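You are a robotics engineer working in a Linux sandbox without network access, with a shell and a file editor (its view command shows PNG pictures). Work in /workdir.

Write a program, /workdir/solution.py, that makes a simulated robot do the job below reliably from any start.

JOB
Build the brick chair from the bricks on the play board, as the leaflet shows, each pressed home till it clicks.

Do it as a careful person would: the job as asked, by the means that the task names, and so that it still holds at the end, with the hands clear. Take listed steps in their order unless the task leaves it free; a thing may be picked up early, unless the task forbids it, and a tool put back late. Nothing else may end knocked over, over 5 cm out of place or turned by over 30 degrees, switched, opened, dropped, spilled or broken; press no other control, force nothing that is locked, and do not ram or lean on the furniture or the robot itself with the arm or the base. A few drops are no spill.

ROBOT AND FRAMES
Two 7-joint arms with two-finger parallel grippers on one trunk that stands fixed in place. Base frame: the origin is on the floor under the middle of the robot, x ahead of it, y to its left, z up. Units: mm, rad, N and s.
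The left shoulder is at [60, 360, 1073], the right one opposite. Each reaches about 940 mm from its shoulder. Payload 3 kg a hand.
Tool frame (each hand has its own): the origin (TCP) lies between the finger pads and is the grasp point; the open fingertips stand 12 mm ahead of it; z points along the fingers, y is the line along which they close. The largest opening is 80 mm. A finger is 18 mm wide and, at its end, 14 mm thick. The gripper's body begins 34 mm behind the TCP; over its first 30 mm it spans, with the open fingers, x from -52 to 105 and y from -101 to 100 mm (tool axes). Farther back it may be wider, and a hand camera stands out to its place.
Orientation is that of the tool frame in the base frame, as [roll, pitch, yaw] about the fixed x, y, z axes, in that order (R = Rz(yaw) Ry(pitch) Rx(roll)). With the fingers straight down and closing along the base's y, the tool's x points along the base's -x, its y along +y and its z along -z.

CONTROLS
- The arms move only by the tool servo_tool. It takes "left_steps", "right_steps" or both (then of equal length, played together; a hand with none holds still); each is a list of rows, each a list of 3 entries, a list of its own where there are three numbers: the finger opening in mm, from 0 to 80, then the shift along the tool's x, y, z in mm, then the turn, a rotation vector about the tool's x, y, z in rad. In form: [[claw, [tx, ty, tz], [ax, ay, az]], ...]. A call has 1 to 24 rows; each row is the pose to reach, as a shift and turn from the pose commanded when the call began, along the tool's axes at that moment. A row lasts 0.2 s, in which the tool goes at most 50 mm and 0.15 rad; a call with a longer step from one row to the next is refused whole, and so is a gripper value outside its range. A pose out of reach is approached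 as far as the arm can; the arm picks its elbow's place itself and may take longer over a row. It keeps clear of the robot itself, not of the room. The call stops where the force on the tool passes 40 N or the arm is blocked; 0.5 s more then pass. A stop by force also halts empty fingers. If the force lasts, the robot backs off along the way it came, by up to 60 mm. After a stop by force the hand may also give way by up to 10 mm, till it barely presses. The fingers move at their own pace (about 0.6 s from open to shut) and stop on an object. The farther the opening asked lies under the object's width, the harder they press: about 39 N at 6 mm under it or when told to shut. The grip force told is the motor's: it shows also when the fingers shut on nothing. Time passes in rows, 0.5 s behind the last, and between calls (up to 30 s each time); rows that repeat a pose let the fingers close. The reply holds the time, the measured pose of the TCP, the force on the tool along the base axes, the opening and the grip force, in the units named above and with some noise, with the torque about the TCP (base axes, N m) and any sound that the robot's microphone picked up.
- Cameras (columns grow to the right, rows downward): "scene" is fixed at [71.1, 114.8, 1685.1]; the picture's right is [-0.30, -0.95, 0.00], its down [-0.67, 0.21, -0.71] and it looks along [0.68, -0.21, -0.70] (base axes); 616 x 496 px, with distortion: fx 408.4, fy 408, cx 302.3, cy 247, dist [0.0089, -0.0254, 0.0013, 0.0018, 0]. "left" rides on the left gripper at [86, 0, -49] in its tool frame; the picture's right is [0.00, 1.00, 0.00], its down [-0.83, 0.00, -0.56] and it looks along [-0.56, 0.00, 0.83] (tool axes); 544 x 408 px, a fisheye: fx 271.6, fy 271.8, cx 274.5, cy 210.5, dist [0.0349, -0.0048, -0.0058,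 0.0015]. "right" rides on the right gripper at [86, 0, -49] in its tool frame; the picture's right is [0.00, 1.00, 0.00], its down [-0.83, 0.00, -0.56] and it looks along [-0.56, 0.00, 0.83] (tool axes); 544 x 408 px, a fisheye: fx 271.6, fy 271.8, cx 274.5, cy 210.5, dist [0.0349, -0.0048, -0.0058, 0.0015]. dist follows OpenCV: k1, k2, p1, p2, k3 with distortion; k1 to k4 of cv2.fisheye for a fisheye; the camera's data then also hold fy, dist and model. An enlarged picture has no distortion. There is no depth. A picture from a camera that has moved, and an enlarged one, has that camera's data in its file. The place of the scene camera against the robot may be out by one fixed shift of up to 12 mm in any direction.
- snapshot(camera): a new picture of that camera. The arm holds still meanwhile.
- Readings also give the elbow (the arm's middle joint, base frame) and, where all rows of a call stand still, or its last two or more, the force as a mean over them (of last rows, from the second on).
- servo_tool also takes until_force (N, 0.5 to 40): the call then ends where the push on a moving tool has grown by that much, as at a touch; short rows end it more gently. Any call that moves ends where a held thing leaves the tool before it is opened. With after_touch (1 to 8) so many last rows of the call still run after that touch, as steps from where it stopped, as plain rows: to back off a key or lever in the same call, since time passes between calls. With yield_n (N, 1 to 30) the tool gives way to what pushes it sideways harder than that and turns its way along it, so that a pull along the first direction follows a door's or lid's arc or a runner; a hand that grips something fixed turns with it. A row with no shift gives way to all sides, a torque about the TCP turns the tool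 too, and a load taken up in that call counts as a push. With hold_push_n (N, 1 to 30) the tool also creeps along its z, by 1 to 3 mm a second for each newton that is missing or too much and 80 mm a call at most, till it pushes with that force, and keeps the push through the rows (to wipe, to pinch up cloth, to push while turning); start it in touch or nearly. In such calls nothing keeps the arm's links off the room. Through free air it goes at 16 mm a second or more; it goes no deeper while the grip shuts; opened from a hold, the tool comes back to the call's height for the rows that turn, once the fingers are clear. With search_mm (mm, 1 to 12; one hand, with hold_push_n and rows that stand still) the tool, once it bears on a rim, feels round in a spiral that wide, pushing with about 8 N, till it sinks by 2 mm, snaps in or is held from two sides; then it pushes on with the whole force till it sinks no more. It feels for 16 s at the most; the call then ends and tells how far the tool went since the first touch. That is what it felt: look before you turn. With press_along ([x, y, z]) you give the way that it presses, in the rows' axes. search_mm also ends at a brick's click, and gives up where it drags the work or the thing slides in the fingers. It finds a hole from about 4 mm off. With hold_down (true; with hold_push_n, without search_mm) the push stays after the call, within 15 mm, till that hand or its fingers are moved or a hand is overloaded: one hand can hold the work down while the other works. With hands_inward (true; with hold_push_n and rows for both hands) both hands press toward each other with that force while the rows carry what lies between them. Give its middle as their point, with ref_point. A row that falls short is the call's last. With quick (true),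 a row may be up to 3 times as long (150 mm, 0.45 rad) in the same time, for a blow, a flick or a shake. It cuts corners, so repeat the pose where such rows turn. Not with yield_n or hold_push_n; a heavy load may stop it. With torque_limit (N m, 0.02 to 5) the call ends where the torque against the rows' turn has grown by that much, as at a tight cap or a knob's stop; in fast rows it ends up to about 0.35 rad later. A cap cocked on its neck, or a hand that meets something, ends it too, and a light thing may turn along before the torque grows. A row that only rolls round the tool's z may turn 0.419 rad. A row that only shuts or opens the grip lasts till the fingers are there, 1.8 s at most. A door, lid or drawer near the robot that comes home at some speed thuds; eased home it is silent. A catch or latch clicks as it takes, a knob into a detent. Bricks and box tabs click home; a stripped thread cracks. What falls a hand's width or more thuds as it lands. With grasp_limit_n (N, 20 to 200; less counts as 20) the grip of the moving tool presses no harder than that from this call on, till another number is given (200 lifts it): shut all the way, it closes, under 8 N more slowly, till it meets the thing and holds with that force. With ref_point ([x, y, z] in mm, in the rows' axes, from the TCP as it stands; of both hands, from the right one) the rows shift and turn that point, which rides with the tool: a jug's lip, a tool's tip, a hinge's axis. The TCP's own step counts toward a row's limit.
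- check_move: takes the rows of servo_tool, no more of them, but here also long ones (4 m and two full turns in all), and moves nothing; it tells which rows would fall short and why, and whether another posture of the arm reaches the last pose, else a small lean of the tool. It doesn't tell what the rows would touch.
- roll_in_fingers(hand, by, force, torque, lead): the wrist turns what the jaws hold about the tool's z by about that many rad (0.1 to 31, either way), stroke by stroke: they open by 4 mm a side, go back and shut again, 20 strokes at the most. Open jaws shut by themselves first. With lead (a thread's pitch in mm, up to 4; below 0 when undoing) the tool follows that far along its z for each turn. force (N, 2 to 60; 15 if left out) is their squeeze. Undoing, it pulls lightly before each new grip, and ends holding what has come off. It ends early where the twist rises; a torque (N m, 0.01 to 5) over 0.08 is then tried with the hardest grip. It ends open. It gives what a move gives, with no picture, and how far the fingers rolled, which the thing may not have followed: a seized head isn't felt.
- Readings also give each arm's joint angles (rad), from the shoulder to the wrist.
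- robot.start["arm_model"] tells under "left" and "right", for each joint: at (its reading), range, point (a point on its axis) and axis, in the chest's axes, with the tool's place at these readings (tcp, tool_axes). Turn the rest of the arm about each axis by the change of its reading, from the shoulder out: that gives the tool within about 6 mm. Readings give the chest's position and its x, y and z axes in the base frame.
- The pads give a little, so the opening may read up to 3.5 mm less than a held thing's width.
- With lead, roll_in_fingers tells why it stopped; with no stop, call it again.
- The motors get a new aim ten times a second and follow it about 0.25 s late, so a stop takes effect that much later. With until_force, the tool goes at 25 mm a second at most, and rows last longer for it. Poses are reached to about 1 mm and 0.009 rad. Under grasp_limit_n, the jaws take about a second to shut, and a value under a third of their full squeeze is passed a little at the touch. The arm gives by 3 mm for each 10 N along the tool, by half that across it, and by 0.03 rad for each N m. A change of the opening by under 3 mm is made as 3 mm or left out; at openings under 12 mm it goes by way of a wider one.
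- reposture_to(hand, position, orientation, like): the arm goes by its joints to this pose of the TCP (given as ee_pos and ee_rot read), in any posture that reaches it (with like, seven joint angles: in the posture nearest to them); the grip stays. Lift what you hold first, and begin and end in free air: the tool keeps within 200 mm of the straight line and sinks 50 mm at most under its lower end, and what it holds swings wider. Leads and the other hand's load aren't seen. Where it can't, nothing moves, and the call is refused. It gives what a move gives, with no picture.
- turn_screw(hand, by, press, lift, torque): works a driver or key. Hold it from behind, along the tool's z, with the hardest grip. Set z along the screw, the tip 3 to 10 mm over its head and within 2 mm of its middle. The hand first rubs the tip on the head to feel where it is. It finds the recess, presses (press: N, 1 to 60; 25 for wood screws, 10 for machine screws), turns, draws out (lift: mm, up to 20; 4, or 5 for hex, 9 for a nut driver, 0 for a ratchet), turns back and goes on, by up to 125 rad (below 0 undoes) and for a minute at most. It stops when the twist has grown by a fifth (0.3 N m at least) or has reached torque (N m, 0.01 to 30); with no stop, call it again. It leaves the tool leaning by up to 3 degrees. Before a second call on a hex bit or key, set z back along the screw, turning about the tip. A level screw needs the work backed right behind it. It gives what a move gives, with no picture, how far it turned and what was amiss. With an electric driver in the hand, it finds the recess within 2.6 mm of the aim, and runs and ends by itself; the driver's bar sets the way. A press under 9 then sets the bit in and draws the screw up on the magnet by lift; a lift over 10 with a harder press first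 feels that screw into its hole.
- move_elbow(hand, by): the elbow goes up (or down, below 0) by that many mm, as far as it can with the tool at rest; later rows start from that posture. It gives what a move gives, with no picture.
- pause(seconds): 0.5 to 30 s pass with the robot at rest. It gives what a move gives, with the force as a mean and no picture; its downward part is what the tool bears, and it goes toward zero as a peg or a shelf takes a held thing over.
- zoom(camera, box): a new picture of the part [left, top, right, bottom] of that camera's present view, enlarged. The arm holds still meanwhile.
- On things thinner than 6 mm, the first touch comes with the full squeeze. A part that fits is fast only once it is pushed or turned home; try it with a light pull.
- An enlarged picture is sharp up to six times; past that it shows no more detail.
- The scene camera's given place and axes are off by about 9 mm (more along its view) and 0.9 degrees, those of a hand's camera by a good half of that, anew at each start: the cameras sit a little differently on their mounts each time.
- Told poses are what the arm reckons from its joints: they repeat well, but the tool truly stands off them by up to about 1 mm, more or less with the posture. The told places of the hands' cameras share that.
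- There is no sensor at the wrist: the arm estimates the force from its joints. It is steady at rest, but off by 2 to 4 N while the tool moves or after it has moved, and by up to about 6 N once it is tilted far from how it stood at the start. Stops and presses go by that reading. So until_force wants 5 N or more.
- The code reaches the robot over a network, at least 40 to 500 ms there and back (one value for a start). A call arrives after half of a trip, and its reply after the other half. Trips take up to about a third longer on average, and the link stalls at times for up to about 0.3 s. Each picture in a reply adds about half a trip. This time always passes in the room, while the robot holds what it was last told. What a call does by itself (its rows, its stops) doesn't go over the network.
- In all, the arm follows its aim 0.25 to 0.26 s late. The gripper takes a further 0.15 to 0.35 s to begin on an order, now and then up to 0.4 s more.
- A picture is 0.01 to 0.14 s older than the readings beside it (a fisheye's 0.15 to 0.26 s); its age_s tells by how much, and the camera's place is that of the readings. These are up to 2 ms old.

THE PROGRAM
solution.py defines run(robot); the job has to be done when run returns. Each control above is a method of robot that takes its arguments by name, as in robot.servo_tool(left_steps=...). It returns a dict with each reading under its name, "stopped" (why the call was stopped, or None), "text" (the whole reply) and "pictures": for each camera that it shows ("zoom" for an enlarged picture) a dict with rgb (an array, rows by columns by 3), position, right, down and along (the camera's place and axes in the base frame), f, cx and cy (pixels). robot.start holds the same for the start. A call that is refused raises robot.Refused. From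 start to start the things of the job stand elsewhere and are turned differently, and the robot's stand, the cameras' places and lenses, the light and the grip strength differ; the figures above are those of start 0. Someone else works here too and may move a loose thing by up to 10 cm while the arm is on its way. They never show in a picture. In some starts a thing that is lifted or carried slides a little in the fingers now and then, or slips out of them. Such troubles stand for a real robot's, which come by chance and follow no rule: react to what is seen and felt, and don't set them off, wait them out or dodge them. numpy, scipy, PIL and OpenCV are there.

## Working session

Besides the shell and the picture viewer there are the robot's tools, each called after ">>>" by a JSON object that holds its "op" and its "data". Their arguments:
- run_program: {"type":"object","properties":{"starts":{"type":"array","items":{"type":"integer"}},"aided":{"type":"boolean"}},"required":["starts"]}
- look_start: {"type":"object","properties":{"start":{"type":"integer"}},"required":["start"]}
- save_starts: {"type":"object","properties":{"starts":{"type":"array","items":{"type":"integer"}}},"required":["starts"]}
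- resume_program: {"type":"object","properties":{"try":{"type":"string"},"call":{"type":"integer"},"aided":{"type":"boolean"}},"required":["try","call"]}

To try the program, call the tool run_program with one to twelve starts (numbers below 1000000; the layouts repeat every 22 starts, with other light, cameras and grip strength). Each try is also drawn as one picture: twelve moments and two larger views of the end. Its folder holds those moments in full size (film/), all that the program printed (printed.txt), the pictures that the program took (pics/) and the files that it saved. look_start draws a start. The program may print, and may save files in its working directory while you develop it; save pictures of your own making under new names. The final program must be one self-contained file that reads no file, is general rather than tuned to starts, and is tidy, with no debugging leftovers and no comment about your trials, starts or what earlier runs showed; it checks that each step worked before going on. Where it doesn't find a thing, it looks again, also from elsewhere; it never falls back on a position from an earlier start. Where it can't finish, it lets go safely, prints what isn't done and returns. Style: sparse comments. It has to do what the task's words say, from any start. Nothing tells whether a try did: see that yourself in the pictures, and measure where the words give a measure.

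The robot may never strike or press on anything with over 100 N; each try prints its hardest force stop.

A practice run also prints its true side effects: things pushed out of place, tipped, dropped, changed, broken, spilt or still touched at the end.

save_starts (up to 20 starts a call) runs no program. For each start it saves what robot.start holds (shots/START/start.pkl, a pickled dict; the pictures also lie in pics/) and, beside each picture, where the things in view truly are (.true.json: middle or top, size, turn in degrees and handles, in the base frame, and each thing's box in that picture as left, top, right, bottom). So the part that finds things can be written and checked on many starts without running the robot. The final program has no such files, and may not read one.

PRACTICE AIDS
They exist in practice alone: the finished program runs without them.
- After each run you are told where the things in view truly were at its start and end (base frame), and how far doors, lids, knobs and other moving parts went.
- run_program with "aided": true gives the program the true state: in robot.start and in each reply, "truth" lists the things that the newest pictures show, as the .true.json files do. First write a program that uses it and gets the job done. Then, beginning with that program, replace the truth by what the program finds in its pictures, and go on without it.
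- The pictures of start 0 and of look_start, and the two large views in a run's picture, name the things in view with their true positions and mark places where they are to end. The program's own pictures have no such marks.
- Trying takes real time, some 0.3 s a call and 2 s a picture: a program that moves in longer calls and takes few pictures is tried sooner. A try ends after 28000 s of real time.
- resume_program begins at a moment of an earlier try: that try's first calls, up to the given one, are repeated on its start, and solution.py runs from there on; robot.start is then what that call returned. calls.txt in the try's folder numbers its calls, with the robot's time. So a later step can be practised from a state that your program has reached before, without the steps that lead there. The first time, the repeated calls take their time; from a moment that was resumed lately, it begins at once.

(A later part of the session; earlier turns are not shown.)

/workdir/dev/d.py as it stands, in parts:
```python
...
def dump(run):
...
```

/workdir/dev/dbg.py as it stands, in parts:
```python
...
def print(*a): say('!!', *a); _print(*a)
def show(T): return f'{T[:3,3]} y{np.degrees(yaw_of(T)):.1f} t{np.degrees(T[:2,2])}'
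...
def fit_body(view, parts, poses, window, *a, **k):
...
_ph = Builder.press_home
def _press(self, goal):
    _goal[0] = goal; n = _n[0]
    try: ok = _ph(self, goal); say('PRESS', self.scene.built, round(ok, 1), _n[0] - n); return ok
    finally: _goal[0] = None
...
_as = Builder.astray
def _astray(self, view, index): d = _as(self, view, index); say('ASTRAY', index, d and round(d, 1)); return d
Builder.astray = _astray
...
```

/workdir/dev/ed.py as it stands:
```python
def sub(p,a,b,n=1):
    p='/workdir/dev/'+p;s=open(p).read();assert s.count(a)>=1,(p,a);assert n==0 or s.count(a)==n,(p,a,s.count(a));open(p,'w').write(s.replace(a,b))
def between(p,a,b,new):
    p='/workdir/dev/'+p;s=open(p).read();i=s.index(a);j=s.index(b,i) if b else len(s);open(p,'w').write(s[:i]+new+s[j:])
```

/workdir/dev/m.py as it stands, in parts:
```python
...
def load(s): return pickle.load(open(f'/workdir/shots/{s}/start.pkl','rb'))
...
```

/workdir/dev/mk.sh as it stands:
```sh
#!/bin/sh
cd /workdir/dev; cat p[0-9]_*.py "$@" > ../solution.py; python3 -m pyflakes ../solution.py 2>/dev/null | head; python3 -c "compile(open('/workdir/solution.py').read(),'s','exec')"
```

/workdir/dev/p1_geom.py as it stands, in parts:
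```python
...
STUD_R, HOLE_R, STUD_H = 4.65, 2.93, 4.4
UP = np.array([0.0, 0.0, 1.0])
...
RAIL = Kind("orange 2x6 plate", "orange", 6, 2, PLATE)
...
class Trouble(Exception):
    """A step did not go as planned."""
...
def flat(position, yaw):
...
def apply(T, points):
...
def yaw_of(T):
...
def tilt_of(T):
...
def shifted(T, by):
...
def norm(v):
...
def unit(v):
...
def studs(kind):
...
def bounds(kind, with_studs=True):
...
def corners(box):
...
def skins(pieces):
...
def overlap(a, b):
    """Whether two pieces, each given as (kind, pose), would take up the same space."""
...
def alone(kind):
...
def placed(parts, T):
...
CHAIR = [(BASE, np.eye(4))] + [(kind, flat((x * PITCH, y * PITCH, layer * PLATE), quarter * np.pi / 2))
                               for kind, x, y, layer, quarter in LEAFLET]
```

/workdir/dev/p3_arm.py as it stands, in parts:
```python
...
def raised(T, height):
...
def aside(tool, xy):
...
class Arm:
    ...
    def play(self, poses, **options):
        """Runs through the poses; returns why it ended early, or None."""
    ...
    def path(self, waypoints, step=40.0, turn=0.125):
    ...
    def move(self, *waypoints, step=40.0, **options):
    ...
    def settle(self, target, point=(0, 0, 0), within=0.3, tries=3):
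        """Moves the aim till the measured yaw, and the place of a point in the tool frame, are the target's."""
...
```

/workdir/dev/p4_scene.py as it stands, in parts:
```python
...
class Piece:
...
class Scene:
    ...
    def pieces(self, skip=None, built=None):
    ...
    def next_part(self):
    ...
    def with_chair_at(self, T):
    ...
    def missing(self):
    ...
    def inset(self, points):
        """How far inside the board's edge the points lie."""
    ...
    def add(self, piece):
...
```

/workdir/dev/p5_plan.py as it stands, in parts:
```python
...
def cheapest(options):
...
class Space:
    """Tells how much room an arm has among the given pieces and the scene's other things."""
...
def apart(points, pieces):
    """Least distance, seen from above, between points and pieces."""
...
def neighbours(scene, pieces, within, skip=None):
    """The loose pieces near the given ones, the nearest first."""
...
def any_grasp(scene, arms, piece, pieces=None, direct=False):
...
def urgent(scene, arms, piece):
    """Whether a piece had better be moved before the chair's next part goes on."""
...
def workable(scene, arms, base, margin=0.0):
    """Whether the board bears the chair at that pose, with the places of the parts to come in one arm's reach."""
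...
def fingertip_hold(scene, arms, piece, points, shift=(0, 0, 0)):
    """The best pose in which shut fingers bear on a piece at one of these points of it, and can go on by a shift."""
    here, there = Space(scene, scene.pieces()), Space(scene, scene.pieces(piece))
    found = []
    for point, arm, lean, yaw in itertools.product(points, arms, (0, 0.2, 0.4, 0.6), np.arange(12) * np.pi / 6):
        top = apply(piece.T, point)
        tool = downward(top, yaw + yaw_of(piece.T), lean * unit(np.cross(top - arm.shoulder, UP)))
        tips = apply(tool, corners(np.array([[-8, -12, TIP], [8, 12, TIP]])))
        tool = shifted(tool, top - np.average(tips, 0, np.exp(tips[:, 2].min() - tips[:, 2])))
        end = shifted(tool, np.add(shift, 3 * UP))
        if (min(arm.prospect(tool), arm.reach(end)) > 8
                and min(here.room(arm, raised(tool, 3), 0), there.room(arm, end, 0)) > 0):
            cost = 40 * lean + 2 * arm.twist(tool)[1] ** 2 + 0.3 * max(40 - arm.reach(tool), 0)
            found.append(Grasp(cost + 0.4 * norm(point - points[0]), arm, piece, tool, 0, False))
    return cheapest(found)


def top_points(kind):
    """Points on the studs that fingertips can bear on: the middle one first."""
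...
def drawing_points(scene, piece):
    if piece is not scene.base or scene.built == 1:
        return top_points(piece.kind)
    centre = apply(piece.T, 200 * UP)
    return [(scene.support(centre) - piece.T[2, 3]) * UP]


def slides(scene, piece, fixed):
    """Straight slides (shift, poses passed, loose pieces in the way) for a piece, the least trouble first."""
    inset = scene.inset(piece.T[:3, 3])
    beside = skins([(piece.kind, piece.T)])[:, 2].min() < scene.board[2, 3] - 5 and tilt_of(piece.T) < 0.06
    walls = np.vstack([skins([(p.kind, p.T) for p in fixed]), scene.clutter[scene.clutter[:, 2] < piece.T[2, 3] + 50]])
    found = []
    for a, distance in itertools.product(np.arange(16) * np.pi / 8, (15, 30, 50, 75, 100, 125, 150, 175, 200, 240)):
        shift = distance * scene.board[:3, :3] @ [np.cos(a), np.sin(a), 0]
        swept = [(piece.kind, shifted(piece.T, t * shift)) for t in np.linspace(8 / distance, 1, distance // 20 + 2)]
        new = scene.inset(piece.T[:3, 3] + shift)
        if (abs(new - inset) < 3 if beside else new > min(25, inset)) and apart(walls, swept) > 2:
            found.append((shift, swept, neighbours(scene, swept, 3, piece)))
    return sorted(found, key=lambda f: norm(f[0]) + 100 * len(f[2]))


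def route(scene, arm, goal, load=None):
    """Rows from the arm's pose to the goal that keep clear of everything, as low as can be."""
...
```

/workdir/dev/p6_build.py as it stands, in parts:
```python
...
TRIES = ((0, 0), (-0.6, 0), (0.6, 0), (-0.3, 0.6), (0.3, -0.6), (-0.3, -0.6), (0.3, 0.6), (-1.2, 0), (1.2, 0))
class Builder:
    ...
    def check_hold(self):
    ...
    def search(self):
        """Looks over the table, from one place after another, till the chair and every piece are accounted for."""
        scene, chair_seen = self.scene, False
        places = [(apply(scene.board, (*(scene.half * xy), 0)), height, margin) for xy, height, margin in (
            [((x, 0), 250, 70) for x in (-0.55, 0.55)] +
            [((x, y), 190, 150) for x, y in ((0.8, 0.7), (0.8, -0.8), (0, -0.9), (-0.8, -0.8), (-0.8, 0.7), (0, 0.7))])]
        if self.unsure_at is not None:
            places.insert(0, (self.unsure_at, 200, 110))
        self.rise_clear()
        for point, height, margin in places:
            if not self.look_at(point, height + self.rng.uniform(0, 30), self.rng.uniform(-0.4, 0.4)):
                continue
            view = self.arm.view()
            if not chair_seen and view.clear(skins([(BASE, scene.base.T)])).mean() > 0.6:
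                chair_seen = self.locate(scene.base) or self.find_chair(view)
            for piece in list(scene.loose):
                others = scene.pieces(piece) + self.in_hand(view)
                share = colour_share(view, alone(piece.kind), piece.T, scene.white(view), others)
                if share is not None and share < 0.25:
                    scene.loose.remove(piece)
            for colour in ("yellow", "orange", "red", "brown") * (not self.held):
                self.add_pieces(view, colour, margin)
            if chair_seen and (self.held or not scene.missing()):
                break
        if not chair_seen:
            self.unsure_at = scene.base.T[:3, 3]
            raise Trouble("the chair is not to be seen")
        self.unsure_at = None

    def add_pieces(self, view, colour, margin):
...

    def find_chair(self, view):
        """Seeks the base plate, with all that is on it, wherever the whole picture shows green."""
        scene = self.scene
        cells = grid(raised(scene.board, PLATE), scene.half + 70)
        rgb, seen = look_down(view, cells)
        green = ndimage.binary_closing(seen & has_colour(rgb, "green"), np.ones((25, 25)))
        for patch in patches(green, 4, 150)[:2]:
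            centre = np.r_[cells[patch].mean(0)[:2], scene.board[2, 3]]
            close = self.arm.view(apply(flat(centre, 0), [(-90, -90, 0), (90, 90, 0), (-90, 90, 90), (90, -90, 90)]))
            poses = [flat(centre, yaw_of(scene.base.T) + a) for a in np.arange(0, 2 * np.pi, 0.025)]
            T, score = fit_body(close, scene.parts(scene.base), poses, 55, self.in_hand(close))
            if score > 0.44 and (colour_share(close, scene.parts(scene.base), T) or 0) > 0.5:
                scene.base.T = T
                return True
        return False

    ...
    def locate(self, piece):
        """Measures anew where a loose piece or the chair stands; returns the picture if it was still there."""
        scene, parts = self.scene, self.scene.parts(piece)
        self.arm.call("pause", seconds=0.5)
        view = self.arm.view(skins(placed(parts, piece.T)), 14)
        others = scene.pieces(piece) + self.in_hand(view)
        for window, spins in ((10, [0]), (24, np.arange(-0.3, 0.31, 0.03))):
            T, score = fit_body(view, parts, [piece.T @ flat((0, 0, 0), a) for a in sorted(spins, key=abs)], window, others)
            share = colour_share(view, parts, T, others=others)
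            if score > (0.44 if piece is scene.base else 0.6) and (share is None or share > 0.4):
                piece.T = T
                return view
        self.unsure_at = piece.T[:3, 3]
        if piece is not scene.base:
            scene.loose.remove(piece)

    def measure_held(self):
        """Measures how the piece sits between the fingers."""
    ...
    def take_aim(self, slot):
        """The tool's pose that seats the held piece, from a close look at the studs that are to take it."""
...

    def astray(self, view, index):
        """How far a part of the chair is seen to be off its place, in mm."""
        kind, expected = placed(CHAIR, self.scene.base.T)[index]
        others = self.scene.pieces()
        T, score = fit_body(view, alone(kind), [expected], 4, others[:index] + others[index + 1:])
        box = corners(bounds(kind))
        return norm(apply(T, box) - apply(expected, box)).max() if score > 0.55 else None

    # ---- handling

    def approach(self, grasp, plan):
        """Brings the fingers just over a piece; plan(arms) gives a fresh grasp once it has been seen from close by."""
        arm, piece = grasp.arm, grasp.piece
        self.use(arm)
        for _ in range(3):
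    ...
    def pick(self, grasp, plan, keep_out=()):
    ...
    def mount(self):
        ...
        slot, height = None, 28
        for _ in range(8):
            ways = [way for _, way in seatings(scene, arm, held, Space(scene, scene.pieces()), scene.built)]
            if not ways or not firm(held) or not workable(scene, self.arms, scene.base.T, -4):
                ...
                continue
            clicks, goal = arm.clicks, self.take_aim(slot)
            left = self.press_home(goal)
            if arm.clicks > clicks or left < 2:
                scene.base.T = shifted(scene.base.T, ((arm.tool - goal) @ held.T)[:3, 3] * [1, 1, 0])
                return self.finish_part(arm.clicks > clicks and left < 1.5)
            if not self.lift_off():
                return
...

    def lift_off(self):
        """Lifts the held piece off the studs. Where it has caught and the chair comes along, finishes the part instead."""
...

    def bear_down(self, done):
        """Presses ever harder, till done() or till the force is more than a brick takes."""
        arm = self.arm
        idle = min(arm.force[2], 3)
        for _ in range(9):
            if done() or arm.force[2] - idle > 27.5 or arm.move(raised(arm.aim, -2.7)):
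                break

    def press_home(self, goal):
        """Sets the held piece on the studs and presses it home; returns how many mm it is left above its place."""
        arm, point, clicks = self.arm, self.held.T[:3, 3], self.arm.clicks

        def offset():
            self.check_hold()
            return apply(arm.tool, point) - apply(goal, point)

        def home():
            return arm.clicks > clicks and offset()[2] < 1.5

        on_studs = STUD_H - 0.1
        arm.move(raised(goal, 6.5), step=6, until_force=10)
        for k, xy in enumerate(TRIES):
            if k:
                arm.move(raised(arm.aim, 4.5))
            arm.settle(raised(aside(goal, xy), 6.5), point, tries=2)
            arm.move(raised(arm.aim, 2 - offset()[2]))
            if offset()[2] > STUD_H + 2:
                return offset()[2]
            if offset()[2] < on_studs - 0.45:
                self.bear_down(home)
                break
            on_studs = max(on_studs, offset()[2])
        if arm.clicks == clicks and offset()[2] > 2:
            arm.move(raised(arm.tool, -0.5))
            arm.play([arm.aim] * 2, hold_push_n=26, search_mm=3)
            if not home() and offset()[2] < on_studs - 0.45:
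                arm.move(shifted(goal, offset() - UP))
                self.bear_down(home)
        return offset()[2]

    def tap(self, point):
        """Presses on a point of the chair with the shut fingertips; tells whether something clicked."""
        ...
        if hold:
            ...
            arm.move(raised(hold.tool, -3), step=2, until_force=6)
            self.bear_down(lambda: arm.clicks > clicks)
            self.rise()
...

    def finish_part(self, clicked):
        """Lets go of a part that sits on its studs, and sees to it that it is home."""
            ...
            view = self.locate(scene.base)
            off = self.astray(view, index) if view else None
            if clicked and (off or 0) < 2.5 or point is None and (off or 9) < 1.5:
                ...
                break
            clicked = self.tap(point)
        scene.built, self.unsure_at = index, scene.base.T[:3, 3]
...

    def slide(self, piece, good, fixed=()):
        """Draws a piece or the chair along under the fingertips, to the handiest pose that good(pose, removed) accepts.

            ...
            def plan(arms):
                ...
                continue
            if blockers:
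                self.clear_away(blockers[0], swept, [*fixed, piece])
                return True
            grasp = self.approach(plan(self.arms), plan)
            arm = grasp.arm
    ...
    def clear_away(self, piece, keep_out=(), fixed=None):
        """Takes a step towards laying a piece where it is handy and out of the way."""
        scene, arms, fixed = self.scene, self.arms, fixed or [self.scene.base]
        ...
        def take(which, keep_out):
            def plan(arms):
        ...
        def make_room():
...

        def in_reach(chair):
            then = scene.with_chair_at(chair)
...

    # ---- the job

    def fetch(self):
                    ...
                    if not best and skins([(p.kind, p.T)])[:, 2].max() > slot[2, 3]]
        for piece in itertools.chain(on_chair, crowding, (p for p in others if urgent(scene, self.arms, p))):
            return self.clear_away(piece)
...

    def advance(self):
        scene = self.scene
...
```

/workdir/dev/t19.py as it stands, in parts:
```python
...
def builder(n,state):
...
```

View /workdir/v/a.png

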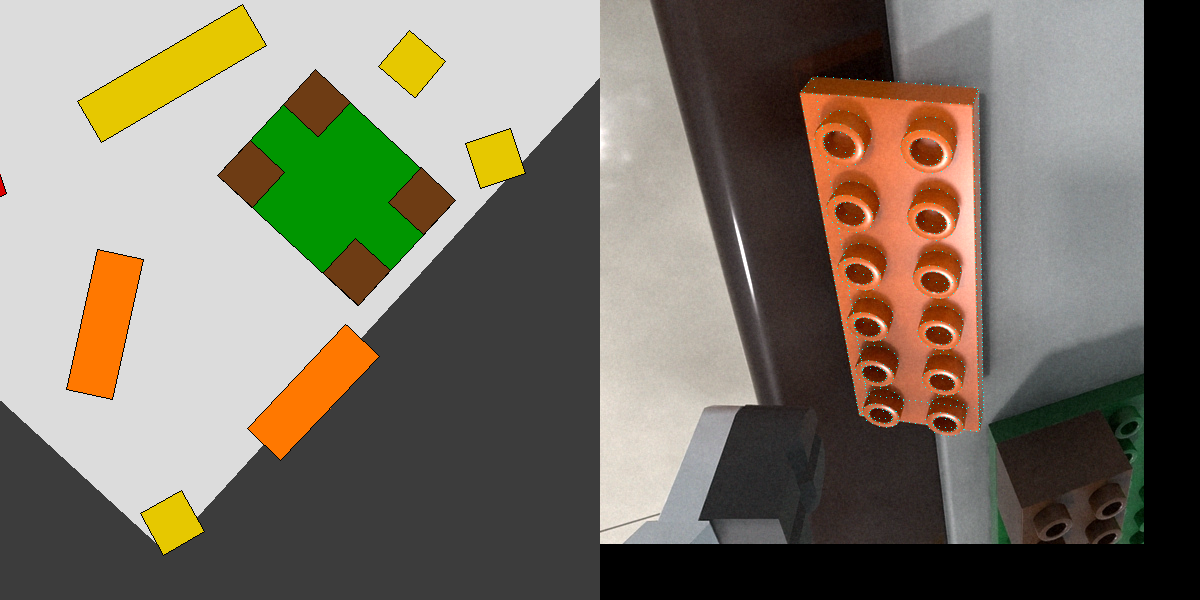

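```bash
cd /workdir/dev; cat > ps3.py <<'E'
import pickle,numpy as np,collections
rows=[r for r in pickle.load(open('/tmp/ps2.pkl','rb')) if r[0][:3] in('014','015')]
C=collections.Counter();S=[]
for run,b,c in rows:
    t=[i for i in range(1,len(c)) if c[i][3]<5.2 and c[i-1][3]>5.2]
    sp=[i for i in range(len(c)) if c[i][5]];cl=[i for i in range(len(c)) if c[i][4]]
    C[(len(t),'spiral' if sp else '','click' if cl else 'no')]+=1
    if len(t)>1 or sp: S.append(f'{run[1:3]}_{run[9:]} p{b} '+' '.join(f'({c[i][1]:.1f},{c[i][2]:.1f}){c[i][3]:.1f}' for i in t)+(f' SP({c[sp[0]][1]:.1f},{c[sp[0]][2]:.1f}){c[sp[0]][3]:.1f}' if sp else '')+(' OK' if cl else ' NO'))
for k in sorted(C): print(k,C[k])
print('\n'.join(S))
E
python3 ps3.py
```

```text
(0, '', 'no') 1
(1, '', 'click') 182
(1, 'spiral', 'click') 11
(1, 'spiral', 'no') 1
(2, '', 'click') 33
(2, '', 'no') 1
(2, 'spiral', 'click') 2
(2, 'spiral', 'no') 2
(3, '', 'click') 20
(3, 'spiral', 'no') 1
(4, '', 'click') 8
(4, '', 'no') 1
(4, 'spiral', 'click') 1
(4, 'spiral', 'no') 2
(5, '', 'click') 4
(5, 'spiral', 'click') 3
(6, '', 'click') 2
(6, 'spiral', 'click') 6
(6, 'spiral', 'no') 17
(7, '', 'click') 2
(9, 'spiral', 'click') 1
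(9, 'spiral', 'no') 1
14_15 p2 (-0.1,0.5)4.2 (0.0,-0.1)4.2 (0.7,-0.6)4.0 (-0.5,0.4)4.3 (-0.4,1.2)4.3 (-0.3,-0.1)4.2 SP(-2.6,1.0)4.0 NO
14_15 p2 (0.0,-1.1)4.1 (0.2,-0.2)4.3 (-0.1,-0.5)4.1 (-0.2,-0.3)4.1 (-1.1,0.3)4.0 (0.1,0.1)4.2 SP(-2.9,1.0)4.1 NO
14_15 p2 (-0.1,-0.1)4.2 (-0.1,-0.6)4.3 (-0.2,-0.5)4.0 (-0.1,0.6)4.1 (1.3,-0.4)4.1 (0.4,0.3)4.1 SP(-2.6,1.8)4.0 NO
14_15 p2 (-0.3,-0.6)4.5 (0.5,-0.9)4.2 (0.2,-1.1)4.2 (0.1,-1.1)4.3 (-0.9,0.1)4.3 (-0.1,-0.5)4.2 SP(-3.0,0.2)4.2 NO
14_15 p2 (-0.2,-0.4)3.9 (-0.1,-0.4)3.9 (-1.0,0.6)4.0 (-0.7,-0.5)3.7 SP(-3.8,-2.1)3.8 NO
14_15 p2 (-0.1,-1.0)4.1 (0.7,0.1)4.0 (-0.5,-0.9)4.2 (-0.6,-0.4)4.2 (0.3,-1.0)4.0 (-0.6,-0.1)4.1 SP(-3.0,1.2)3.9 NO
14_15 p2 (0.3,-0.3)4.2 (-0.8,-1.0)4.1 (0.4,-0.6)4.1 (-0.3,-0.1)4.2 (-1.4,-0.5)4.2 (0.2,0.4)4.2 SP(-2.6,1.4)4.1 NO
14_15 p2 (-0.3,-0.8)4.4 (-0.4,-0.3)4.5 (-0.3,-1.1)4.4 (-0.5,-0.4)4.3 (0.7,0.2)4.4 (-0.5,-0.3)4.4 SP(-3.3,0.3)4.4 NO
14_15 p2 (0.3,-0.8)4.0 (-0.0,0.1)4.2 (-0.8,0.0)4.3 (-0.4,-0.9)4.1 (0.4,-0.4)4.0 (-0.4,0.9)4.1 SP(-3.0,2.4)3.9 NO
14_15 p2 (-0.0,-0.5)4.3 (-0.2,0.3)4.1 (-1.0,-1.1)4.2 (0.1,-1.3)4.2 (0.5,-1.0)4.2 (0.3,-0.6)4.3 SP(-2.6,0.2)4.0 NO
14_15 p2 (-0.0,-0.3)4.0 (-0.6,-0.7)4.2 (0.1,-0.4)4.1 (0.3,-0.3)4.2 (-0.6,-0.1)4.2 (0.5,-0.4)4.0 SP(-1.8,0.6)3.9 NO
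14_15 p2 (-0.7,-0.5)4.2 (-0.2,-1.2)4.3 (1.0,0.2)4.4 (0.5,-0.5)4.2 (0.3,0.0)4.3 (-1.2,-0.6)4.2 SP(-4.2,-2.4)2.7 OK
14_15 p3 (-0.3,-0.7)4.1 (-0.7,0.1)4.1 (-0.7,-0.2)4.2 (-0.1,-0.0)3.8 SP(-2.4,-4.8)0.2 OK
14_15 p5 (-0.3,0.2)3.9 (-0.5,0.4)3.4 OK
14_15 p8 (0.0,-0.1)4.4 (0.6,0.2)4.4 (-0.9,-0.2)3.6 OK
14_15 p9 (-1.0,-0.6)4.4 (-0.3,0.1)3.4 OK
14_15 p11 (-0.1,-0.8)4.7 (-0.3,-0.1)4.3 (0.4,0.1)4.5 (-0.6,-1.1)4.5 (0.2,-0.2)4.4 (1.4,-0.3)4.3 SP(-0.9,1.3)4.5 NO
14_15 p11 (-0.3,-0.5)4.6 (-0.3,-0.3)4.5 (-0.4,-0.5)4.6 (0.7,0.5)4.7 (-0.2,1.0)4.7 (0.6,0.2)4.6 SP(-2.3,2.2)4.5 NO
14_15 p11 (0.1,0.3)4.3 (0.1,-0.1)4.2 (-0.1,-0.2)4.2 (-0.1,-0.3)4.1 (0.8,0.4)4.1 (1.8,0.3)4.3 SP(2.2,-2.9)0.4 OK
14_15 p12 (-0.1,0.1)4.0 (-0.7,-0.0)2.8 OK
14_15 p13 (0.1,-0.3)4.7 (-0.7,0.1)3.7 OK
14_15 p14 (0.3,0.4)4.6 (-0.3,-0.8)4.7 (-0.1,-0.1)4.8 (0.7,-0.5)4.6 (-0.8,-0.0)3.8 OK
14_16 p3 (0.0,-0.2)3.9 (-0.5,0.6)2.8 OK
14_16 p4 (-1.0,-0.2)4.0 (-0.2,-0.1)3.3 OK
14_16 p6 (0.7,0.2)4.2 (-0.3,0.4)4.0 (0.5,-1.1)3.9 (-0.5,-0.8)4.1 (-0.1,-0.2)3.4 OK
14_16 p13 (-0.7,-0.3)4.5 (0.3,0.4)4.1 (-0.3,-0.1)3.9 (0.1,0.8)4.0 (0.5,-0.2)4.5 (-1.8,0.6)4.0 SP(-1.8,0.6)4.0 NO
14_18 p1 (-0.5,0.4)4.2 (-1.0,-0.3)4.2 (0.0,-0.6)4.3 (-0.1,-0.5)4.3 (0.3,1.3)4.2 (-0.8,0.6)4.2 SP(0.9,-0.0)4.2 NO
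14_18 p2 (-0.6,-0.4)4.2 (0.1,0.1)4.2 (-0.8,-0.6)4.1 (-0.9,-0.1)4.2 (0.2,-0.3)4.1 (-0.6,0.4)4.3 SP(-0.4,-2.1)4.2 NO
14_18 p3 (-0.3,-0.3)3.8 SP(1.4,-0.4)4.0 NO
14_18 p3 (0.2,-0.0)4.0 (0.3,-1.2)4.0 (0.7,-0.3)4.0 (0.1,0.3)3.8 SP(1.8,0.1)3.9 NO
14_18 p3 (-0.2,-0.2)3.8 SP(2.1,-0.8)-0.4 OK
14_18 p4 (0.1,-0.5)4.2 (-0.3,0.0)4.2 (0.7,-0.5)4.1 (-0.8,-0.5)3.0 OK
14_18 p5 (0.2,-0.2)3.9 (0.3,-0.3)3.7 SP(-2.1,-1.2)-0.7 OK
14_18 p6 (0.3,-0.1)4.1 (-0.0,0.2)4.4 (-0.6,-1.1)4.2 (0.7,-0.4)4.2 (0.3,-1.5)4.2 (0.4,-1.2)4.1 SP(-1.2,-0.3)-0.2 OK
14_18 p7 (-0.2,0.2)3.9 (-0.7,0.2)3.2 OK
14_18 p9 (0.5,-0.7)4.1 (-0.0,-0.7)4.0 (0.5,-0.5)4.0 (0.3,0.3)4.2 (0.5,0.4)3.8 SP(-0.6,-2.3)-0.2 OK
14_19 p6 (0.0,-0.1)4.9 (-0.2,-0.6)5.0 (-0.8,0.0)4.2 (0.7,-0.3)4.0 (0.3,0.7)3.9 SP(-2.5,3.0)3.2 OK
14_19 p9 (-0.3,0.5)4.1 (-0.5,0.4)4.0 (-0.5,0.3)3.9 (0.3,-0.2)4.1 (-0.0,0.3)4.1 (-0.1,-0.8)4.1 SP(-3.0,-1.1)3.8 NO
14_19 p9 (0.4,0.4)4.2 (-0.1,0.4)4.3 (-0.9,-0.2)3.6 OK
14_19 p13 (0.1,-0.5)4.2 (0.1,0.9)4.2 (-0.1,-0.2)4.0 (0.8,-0.1)4.2 (-0.1,-0.2)4.0 (0.5,1.6)4.0 SP(2.9,1.1)4.0 NO
14_21 p4 (0.2,-0.1)3.9 (-1.3,0.4)2.7 OK
14_21 p12 (0.8,-0.2)3.9 (-0.1,-0.4)3.2 OK
14_3 p3 (-0.1,0.3)4.2 (-0.1,1.1)4.3 (0.3,0.0)4.6 (-0.3,0.2)3.1 OK
14_3 p4 (-0.5,0.1)4.4 (0.1,0.7)4.5 (-0.0,-0.5)4.5 (-0.4,0.9)4.5 (0.1,-0.6)4.5 (-0.4,0.3)4.7 SP(-2.0,0.6)0.4 OK
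14_3 p5 (-0.8,0.1)4.4 (0.3,0.1)3.7 OK
14_3 p8 (0.5,0.2)4.2 (0.6,0.5)4.3 (0.5,0.6)4.2 (-0.6,-0.4)3.6 OK
14_3 p11 (0.2,-0.2)4.7 (-0.6,0.7)4.4 (0.2,0.4)4.1 (0.2,1.7)3.9 (1.0,-0.2)4.1 (-0.9,0.1)4.8 SP(2.2,0.7)3.0 OK
14_3 p13 (0.1,0.1)4.5 (-0.4,-0.2)3.5 OK
14_3 p14 (0.3,0.0)4.7 (-0.0,0.4)4.6 (-0.0,0.1)3.8 OK
14_5 p1 (-0.4,-0.1)4.1 (-0.1,0.1)3.1 OK
14_5 p2 (-0.2,-0.7)4.1 (-0.2,-0.1)3.6 OK
14_5 p6 (-0.1,-0.1)4.0 (-0.2,0.1)3.4 OK
14_5 p9 (0.1,0.1)4.0 (-0.1,0.1)4.0 (0.1,-0.4)3.3 OK
14_5 p12 (-0.1,0.2)4.0 (-0.2,0.2)3.9 (-0.0,0.4)3.8 OK
14_5 p13 (-0.1,-0.1)4.1 (0.1,0.3)4.2 (-1.2,0.3)3.2 OK
14_6 p3 (0.3,0.1)3.7 SP(-5.3,2.4)-0.4 OK
14_6 p9 (-0.3,0.7)4.3 (-0.2,-0.4)4.1 (-0.5,0.8)3.0 OK
14_6 p10 (-0.5,0.2)4.6 (-0.1,-0.1)4.6 (-0.2,-0.5)4.6 (-0.2,0.1)4.6 (-0.1,0.1)4.7 (0.6,-0.2)4.4 SP(-2.1,-2.2)0.3 OK
14_6 p11 (-0.5,-0.7)4.0 (-0.1,0.3)3.9 (-0.0,0.2)3.2 OK
14_8 p4 (-0.1,-0.6)4.2 (0.1,0.6)4.3 (-0.2,-0.6)4.0 (-1.0,-0.3)2.9 OK
14_8 p6 (-0.2,0.6)4.1 (-0.5,0.3)3.1 OK
14_8 p8 (-0.8,0.2)4.1 (0.1,0.2)4.1 (0.3,0.6)3.3 OK
14_8 p11 (-0.4,-0.1)4.0 (-0.7,-0.5)3.8 SP(-2.1,3.9)1.9 OK
15_1 p1 (-0.1,0.2)3.7 SP(-0.9,2.9)-0.2 OK
15_1 p7 (0.3,-0.2)3.5 SP(-1.2,1.1)-0.8 OK
15_1 p8 (-0.1,-0.8)3.8 SP(-0.0,-1.9)-0.4 OK
15_1 p13 (-0.6,0.1)4.4 (-1.4,-0.3)4.5 (1.4,-0.1)4.3 (-0.5,0.4)4.4 (0.1,-0.8)4.5 (-0.3,-1.0)4.3 (-0.3,0.5)3.3 OK
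15_13 p4 (-0.1,-0.4)4.1 (-1.4,0.0)4.1 (0.8,0.0)3.0 OK
15_13 p7 (1.0,-0.2)4.1 (0.0,0.4)3.4 OK
15_13 p8 (0.2,0.6)3.6 SP(2.6,0.1)2.0 OK
15_16 p2 (-0.3,-0.4)3.7 SP(-0.4,-0.1)-0.3 OK
15_16 p4 (-0.7,0.0)3.9 (-1.2,-0.2)3.7 SP(-0.4,0.9)3.9 NO
15_16 p4 (-0.6,-0.7)3.9 (-0.6,0.8)4.0 (-0.1,0.2)2.8 OK
15_16 p5 (0.1,-0.5)4.0 (-0.3,0.1)3.3 OK
15_16 p6 (0.3,-0.4)4.0 (-0.7,-0.3)3.9 (0.8,-0.6)3.8 SP(-2.1,-2.5)3.7 NO
15_16 p6 (-0.3,-1.3)4.1 (-0.3,-0.3)4.0 (0.3,-0.2)4.0 (-0.5,0.0)3.9 (1.1,-0.5)3.3 OK
15_16 p7 (-0.5,-0.4)4.0 (-0.6,-0.5)4.1 (0.5,-0.5)3.8 OK
15_16 p9 (-1.2,-1.1)5.0 (-2.6,0.4)4.8 SP(-2.6,0.4)4.8 NO
15_16 p9 (1.9,4.7)4.0 (-0.3,0.3)2.3 NO
15_18 p3 (-0.3,-0.0)4.6 (-0.9,-0.5)3.6 OK
15_18 p5 (-0.1,-1.2)3.7 SP(-1.0,-1.7)-0.6 OK
15_18 p6 (0.9,-0.5)4.3 (-1.1,-0.3)3.2 OK
15_18 p9 (-0.2,-0.1)4.0 (-0.5,-0.4)4.0 (1.2,-0.9)4.0 (-0.2,0.2)4.1 (-0.3,-1.2)4.0 (-0.8,-0.8)3.4 OK
15_18 p12 (-0.2,0.4)4.4 (-0.8,0.0)3.6 OK
15_18 p13 (-0.1,-0.6)4.7 (-0.4,-0.1)3.6 OK
15_44 p1 (0.1,0.6)4.2 (-1.1,0.5)2.9 OK
15_44 p3 (-0.9,-0.1)4.1 (-1.2,0.3)4.1 (0.6,0.5)3.2 OK
15_44 p5 (0.0,-0.3)4.1 (-1.2,0.1)3.7 OK
15_44 p7 (-0.1,0.4)4.3 (-1.1,0.2)4.3 (0.7,0.0)4.2 (-0.7,0.7)4.2 (0.6,-1.1)4.2 (0.1,-0.6)3.4 OK
15_46 p2 (0.1,0.2)4.0 (-0.9,0.4)3.0 OK
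15_46 p4 (0.1,-0.2)4.3 (-1.2,-0.1)2.7 OK
15_46 p6 (-0.0,0.1)4.1 (-0.3,0.1)4.1 (0.1,-0.1)3.8 OK
15_46 p7 (0.2,0.6)4.6 (-0.9,0.1)3.9 OK
15_46 p10 (0.5,1.0)4.4 (-1.1,0.3)4.2 (1.2,0.2)4.2 (-0.1,0.5)3.1 OK
15_46 p11 (-0.3,0.3)3.9 (-1.0,0.1)3.9 (1.4,-0.3)3.8 OK
15_46 p13 (-0.3,-0.2)4.1 (-1.8,0.2)4.0 (0.5,-0.1)3.1 OK
15_46 p14 (-0.1,0.7)4.4 (-0.5,-0.2)4.4 (0.6,0.0)4.5 (0.1,0.8)3.7 OK
15_48 p5 (-0.5,-0.3)4.0 (-0.9,-1.0)3.9 (1.2,0.4)4.0 (-0.6,0.1)3.9 (0.5,-0.2)3.7 SP(0.1,-1.8)-1.4 OK
15_48 p6 (-0.7,-0.1)4.2 (-0.8,0.2)4.1 (0.2,-0.9)3.9 (-1.0,0.7)4.0 (-0.1,-0.7)3.2 OK
15_48 p9 (0.1,-0.3)4.0 (-0.3,-0.3)4.1 (1.0,-0.8)3.9 (0.0,0.1)3.8 NO
15_48 p11 (-0.8,0.6)4.6 (-1.0,-0.4)4.4 (0.3,0.1)3.8 OK
15_53 p1 (-0.6,-0.5)4.3 (-0.4,0.6)3.1 OK
15_53 p5 (-0.7,0.4)4.0 (-0.6,0.3)4.0 (0.2,0.1)3.8 OK
15_53 p6 (-0.2,0.7)4.4 (-0.7,-0.2)4.4 (0.6,-0.4)4.3 (-0.5,0.5)3.8 OK
15_54 p2 (-0.3,0.9)4.1 (-0.9,0.0)3.0 OK
15_54 p4 (-0.6,0.3)4.2 (-0.6,-0.3)4.2 (0.6,-0.6)4.1 (-0.7,0.8)4.3 (-0.4,-0.8)4.2 (-0.6,-0.7)4.1 (-0.1,0.1)4.1 (-2.1,-0.2)4.0 (1.4,0.2)4.2 SP(-2.3,-0.9)4.1 NO
15_54 p7 (-0.2,0.8)4.2 (0.2,0.0)3.3 OK
15_54 p10 (0.2,-0.4)3.9 (-0.5,0.1)2.8 OK
15_54 p12 (-0.1,0.7)3.9 (-0.4,-0.3)2.7 OK
15_54 p14 (-0.6,0.6)4.2 (-1.5,0.0)3.6 OK
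15_55 p3 (-0.9,-0.4)3.8 SP(0.3,-0.7)-0.3 OK
15_55 p5 (-1.1,0.3)4.1 (-1.2,0.3)4.0 (0.4,0.8)3.9 (-0.9,0.6)3.0 OK
15_55 p12 (-0.0,0.8)3.8 SP(2.1,0.1)-0.2 OK
15_55 p13 (-0.5,0.1)4.3 (-0.7,0.4)4.0 (0.8,0.5)4.0 (-0.7,1.0)3.9 (0.3,0.7)4.0 (-0.5,0.1)4.1 (0.5,0.7)4.3 (-1.1,0.4)4.0 (0.9,0.3)4.3 SP(3.1,1.5)-0.2 OK
15_55 p14 (0.4,0.7)3.9 (-0.1,0.2)4.0 (0.1,0.5)4.0 (-0.2,0.5)3.9 (1.2,0.3)3.9 (0.4,-0.2)4.1 (0.8,1.2)3.4 OK
15_6 p7 (-0.3,-0.5)3.7 SP(-1.2,2.2)2.7 OK
15_6 p8 (-0.8,0.0)4.0 (-0.1,-0.2)4.1 (0.5,0.3)3.3 OK
15_6 p12 (-1.1,-0.1)4.4 (-0.6,-0.6)3.4 OK
15_6 p14 (0.3,-0.4)4.1 (-0.6,0.6)4.1 (0.7,0.4)3.6 OK
```

```bash
cd /workdir/dev; cp -r /workdir/dev /workdir/dev_bak015 2>/dev/null; cat > /tmp/e.py <<'E'
import sys;sys.path.insert(0,'/workdir/dev')
from ed import *
P='p6_build.py'
# search: look at the next slot
sub(P,'''                self.add_pieces(view, colour, margin)
            if chair_seen and (self.held or not scene.missing()):
                break
''','''                self.add_pieces(view, colour, margin)
            if chair_seen and (self.held or self.add_unpressed() and not scene.missing()):
                break
''')
sub(P,'''            if chair_seen and (self.held or self.add_unpressed() and not scene.missing()):
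                break
''','''            if chair_seen and not self.held:
                self.add_unpressed()
            if chair_seen and (self.held or not scene.missing()):
                break
''')
sub(P,'''    def find_chair(self, view):''','''    def add_unpressed(self):
        """Looks for a missing piece on top of its own studs, where its colour may not stand out."""
        scene = self.scene
        kind, slot = scene.next_part()
        piece = Piece(kind, raised(slot, STUD_H))
        if kind in scene.missing() and self.locate(piece) and not any(
                overlap((kind, piece.T), other) for other in scene.pieces()):
            scene.add(piece)

    def find_chair(self, view):''')
sub(P,'''        self.unsure_at = piece.T[:3, 3]
        if piece is not scene.base:
            scene.loose.remove(piece)

    def measure_held''','''        self.unsure_at = piece.T[:3, 3]
        if piece in scene.loose:
            scene.loose.remove(piece)

    def measure_held''')
between(P,'    def astray(self','    # ---- handling','''    def astray(self, view, index):
        """How far a part of the chair is seen to be off its place, in all and sideways; zeros if that cannot be seen."""
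        kind, expected = placed(CHAIR, self.scene.base.T)[index]
        others = self.scene.pieces()
        T, score = fit_body(view, alone(kind), [expected], 4, others[:index] + others[index + 1:])
        off = (apply(T, corners(bounds(kind))) - apply(expected, corners(bounds(kind)))) * (score > 0.55)
        return norm(off).max(), norm(off[:, :2].mean(0))

''')
sub(P,'''        for _ in range(8):
            ways =''','''        for attempt in range(8):
            ways =''')
between(P,'            clicks, goal = arm.clicks, self.take_aim(slot)','            if not self.lift_off():','''            clicks, goal = arm.clicks, self.take_aim(slot)
            left = self.press_home(goal, leeway=0.5 * (attempt + 1))
            scene.base.T = shifted(scene.base.T, ((arm.tool - goal) @ held.T)[:3, 3] * [1, 1, 0])
            if arm.clicks > clicks:
                return self.finish_part(left < 1.5)
''')
between(P,'    def bear_down','    def tap(','''    def bear_down(self, done):
        """Presses ever harder, till done(force) or till the force is more than a brick takes."""
        arm = self.arm
        idle = min(arm.force[2], 3)
        for _ in range(9):
            force = arm.force[2] - idle
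            if done(force) or force > 27.5 or arm.move(raised(arm.aim, -2.7)):
                break

    def press_home(self, goal, leeway):
        """Sets the held piece on the studs and presses it home; returns how many mm it is left above its place.

        Gives up where the piece touches down more than leeway mm above the studs.
        """
        arm, point, clicks = self.arm, self.held.T[:3, 3], self.arm.clicks

        def offset():
            self.check_hold()
            return apply(arm.tool, point) - apply(goal, point)

        def press():
            """Tells whether the piece sank; one that stands on top of the studs is not forced."""
            standing = max(offset()[2] - 0.3, STUD_H - 1.1)
            self.bear_down(lambda force: offset()[2] < (1.5 if arm.clicks > clicks else -1.3)
                           or force > 13 and offset()[2] > standing)
            return offset()[2] <= standing

        on_studs = STUD_H - 0.1
        arm.move(raised(goal, 6.5), step=6, until_force=10)
        for xy in TRIES:
            arm.settle(raised(aside(goal, xy), 6.5), point, tries=2)
            above = arm.aim
            arm.move(raised(above, 2 - offset()[2]))
            touch = offset()
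            if touch[2] > STUD_H + leeway:
                return touch[2]
            if touch[2] >= on_studs - 0.45:
                on_studs = max(on_studs, touch[2])
            elif press():
                break
            else:
                dragged = (offset() - touch) * [1, 1, 0]
                goal, on_studs = shifted(goal, dragged), touch[2]
            arm.move(above)
        else:
            arm.move(raised(arm.aim, 3 - offset()[2]))
        if arm.clicks == clicks and offset()[2] > 2:
            arm.move(raised(arm.tool, -0.5))
            arm.play([arm.aim] * 2, hold_push_n=26, search_mm=3)
            if offset()[2] < on_studs - 0.45 and (arm.clicks == clicks or offset()[2] > 1.5):
                arm.move(shifted(goal, offset() - UP))
                press()
        return offset()[2]

''')
sub(P,'self.bear_down(lambda: arm.clicks > clicks)','self.bear_down(lambda _: arm.clicks > clicks)')
between(P,'            off = self.astray(view, index) if view else None','            clicked = self.tap(point)','''            off, sideways = self.astray(view, index) if view else (0, 0)
            if clicked and off < 2.5 or point is None and 0 < off < 1.5:
                return
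            if not view or off > 7 or sideways > 1.5 or point is None:
                break
''')
# clearing
between(P,'        def in_reach(chair):','    # ---- the job','''        def graspable(chair):
            return any_grasp(scene.with_chair_at(chair), arms, piece)

        def touchable(chair):
            return fingertip_hold(scene.with_chair_at(chair), arms, piece, drawing_points(scene, piece))

        def move_chair(till):
            return len(fixed) == 1 and not till(scene.base.T) and till(raised(scene.base.T, -500)) and self.slide(
                scene.base, lambda T, _: workable(scene, arms, T, 8) and till(T), [piece])

        return (take(piece, keep_out) or make_room() or self.slide(piece, handy, fixed)
                or move_chair(graspable) or move_chair(touchable))

''')
sub(P,'"""Takes a step towards laying a piece where it is handy and out of the way."""','"""Takes a step towards laying a piece where it is handy and out of the way; tells whether there is one."""')
sub(P,'''            if blockers:
                self.clear_away(blockers[0], swept, [*fixed, piece])
                return True
''','''            if blockers:
                return self.clear_away(blockers[0], swept, [*fixed, piece])
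''')
between(P,'        for piece in itertools.chain(on_chair','    def advance','''        if any(map(self.clear_away, itertools.chain(on_chair, crowding, (p for p in others if urgent(scene, self.arms, p))))):
            return
        if best:
            return self.pick(best, lambda arms: plan(arms, best.piece))
        awkward = cheapest(any_grasp(scene, self.arms, p) for p in wanted)
        if not any(map(self.clear_away, [awkward.piece] if awkward else wanted)):
            self.unsure_at = wanted[0].T[:3, 3]
            raise Trouble(f"the {kind.name} cannot be moved")

''')
Q='p5_plan.py'
sub(Q,'''    here, there = Space(scene, scene.pieces()), Space(scene, scene.pieces(piece))
''','''    there = Space(scene, scene.pieces(piece))
    here = Space(scene, scene.pieces()) if piece is scene.base else there
''')
sub(Q,'''    if piece is not scene.base or scene.built == 1:
        return top_points(piece.kind)
''','''    """Where fingertips bear on a piece to draw it along: on its high side if it leans."""
    if piece is not scene.base or scene.built == 1:
        return top_points(piece.kind) + 8 * unit(piece.T[2, :3] * [1, 1, 0]) * (tilt_of(piece.T) > 0.06)
''')
between(Q,'''        swept = [(piece.kind, shifted''','''    return sorted(found, key=lambda f: norm(f[0])''','''        swept = [(piece.kind, shifted(piece.T, t * shift)) for t in np.linspace(8 / distance, 1, distance // 20 + 2)]
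        end = piece.T[:3, 3] + shift
        if not beside:
            swept.append((piece.kind, flat(np.r_[end[:2], scene.board[2, 3]], yaw_of(piece.T))))
        if (abs(scene.inset(end) - inset) < 3 if beside else scene.inset(end) > min(25, inset)) and apart(walls, swept) > 2:
            found.append((shift, swept, neighbours(scene, swept, 3, piece)))
''')
sub('dbg.py','''def _press(self, goal):''','''def _press(self, goal, **k):''')
sub('dbg.py','_ph(self, goal);','_ph(self, goal, **k);')
sub('dbg.py',"d and round(d, 1)","np.round(d, 1)")
E
python3 /tmp/e.py; ./mk.sh dbg.py; cat > t23.py <<'E'
from t19 import *
D=dump('015_start7');b=builder(7,D['by'][262]['state']);t=time.time()
b.scene.base.T=D['by'][256]['state']['base']
sc=b.scene;p=[p for p in sc.loose if p.kind is RAIL][0]
for s,sw,bl in slides(sc,p,[sc.base])[:6]: print(s,show(sw[-1][1]),sc.inset(sw[-1][1][:3,3]),bl)
try: b.advance()
except Stop: pass
print(time.time()-t)
E
OMP_NUM_THREADS=1 python3 t23.py
```

```text
[13.59  6.35  0.  ] [512.79 -61.35 787.78] y136.6 t[0. 0.] 13.892242235206652 []
[10.12 11.07  0.  ] [509.33 -56.64 787.78] y136.6 t[0. 0.] 15.034049247537325 []
[ 5.12 14.1   0.  ] [504.32 -53.6  787.78] y136.6 t[0. 0.] 13.892242235206652 []
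[-0.67 14.99  0.  ] [498.54 -52.72 787.78] y136.6 t[0. 0.] 10.640650965335567 []
[-6.35 13.59  0.  ] [492.85 -54.12 787.78] y136.6 t[0. 0.] 5.774300733013661 []
[14.99  0.67  0.  ] [514.19 -67.04 787.78] y136.6 t[0. 0.] 10.640650965335567 []
slide orange 2x6 plate
APPROACH orange 2x6 plate [499.2  -67.7  787.83] y136.6 t[-17.98 -20.11] right 0 0 False [ 0. -0.  0.]
6.5390191078186035
```

```bash
cd /workdir/dev; cat > /tmp/e.py <<'E'
import sys;sys.path.insert(0,'/workdir/dev')
from ed import *
Q='p5_plan.py'
between(Q,'def slides(','def route(','''def slides(scene, piece, fixed):
    """Straight slides (shift, poses passed, loose pieces in the way) for a piece, the least trouble first."""
    inset, level = scene.inset(piece.T[:3, 3]), tilt_of(piece.T) < 0.06
    beside = level and skins([(piece.kind, piece.T)])[:, 2].min() < scene.board[2, 3] - 5
    walls = np.vstack([skins([(p.kind, p.T) for p in fixed]), scene.clutter[scene.clutter[:, 2] < piece.T[2, 3] + 50]])
    found = []
    for a, distance in itertools.product(np.arange(16) * np.pi / 8, (15, 30, 50, 75, 100, 125, 150, 175, 200, 240)):
        shift = distance * scene.board[:3, :3] @ [np.cos(a), np.sin(a), 0]
        swept = [(piece.kind, shifted(piece.T, t * shift)) for t in np.linspace(8 / distance, 1, distance // 20 + 2)]
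        end = piece.T[:3, 3] + shift
        gain = scene.inset(end) - inset
        if not beside:
            swept.append((piece.kind, flat(np.r_[end[:2], scene.board[2, 3]], yaw_of(piece.T))))
        if (abs(gain) < 3 if beside else gain > min(25 - inset, 0 if level else 20)) and apart(walls, swept) > 2:
            found.append((shift, swept, neighbours(scene, swept, 3, piece)))
    return sorted(found, key=lambda f: norm(f[0]) + 100 * len(f[2]))


''')
E
python3 /tmp/e.py; ./mk.sh dbg.py; OMP_NUM_THREADS=1 python3 t23.py
```

```text
[27.18 12.7   0.  ] [526.38 -55.   787.78] y136.6 t[0. 0.] 27.75043522287592 []
[20.25 22.14  0.  ] [519.45 -45.57 787.78] y136.6 t[0. 0.] 30.034049247537325 []
[10.24 28.2   0.  ] [509.44 -39.51 787.78] y136.6 t[0. 0.] 27.75043522287592 []
[-1.33 29.97  0.  ] [497.87 -37.73 787.78] y136.6 t[0. 0.] 21.247252683133752 []
[33.75 36.89  0.  ] [532.95 -30.81 787.78] y136.6 t[0. 0.] 50.034049247537325 []
[17.06 47.    0.  ] [516.26 -20.71 787.78] y136.6 t[0. 0.] 46.22802587310167 []
slide orange 2x6 plate
APPROACH orange 2x6 plate [499.2  -67.7  787.83] y136.6 t[-17.98 -20.11] right 0 0 False [ 0. -0.  0.]
7.17297101020813
```

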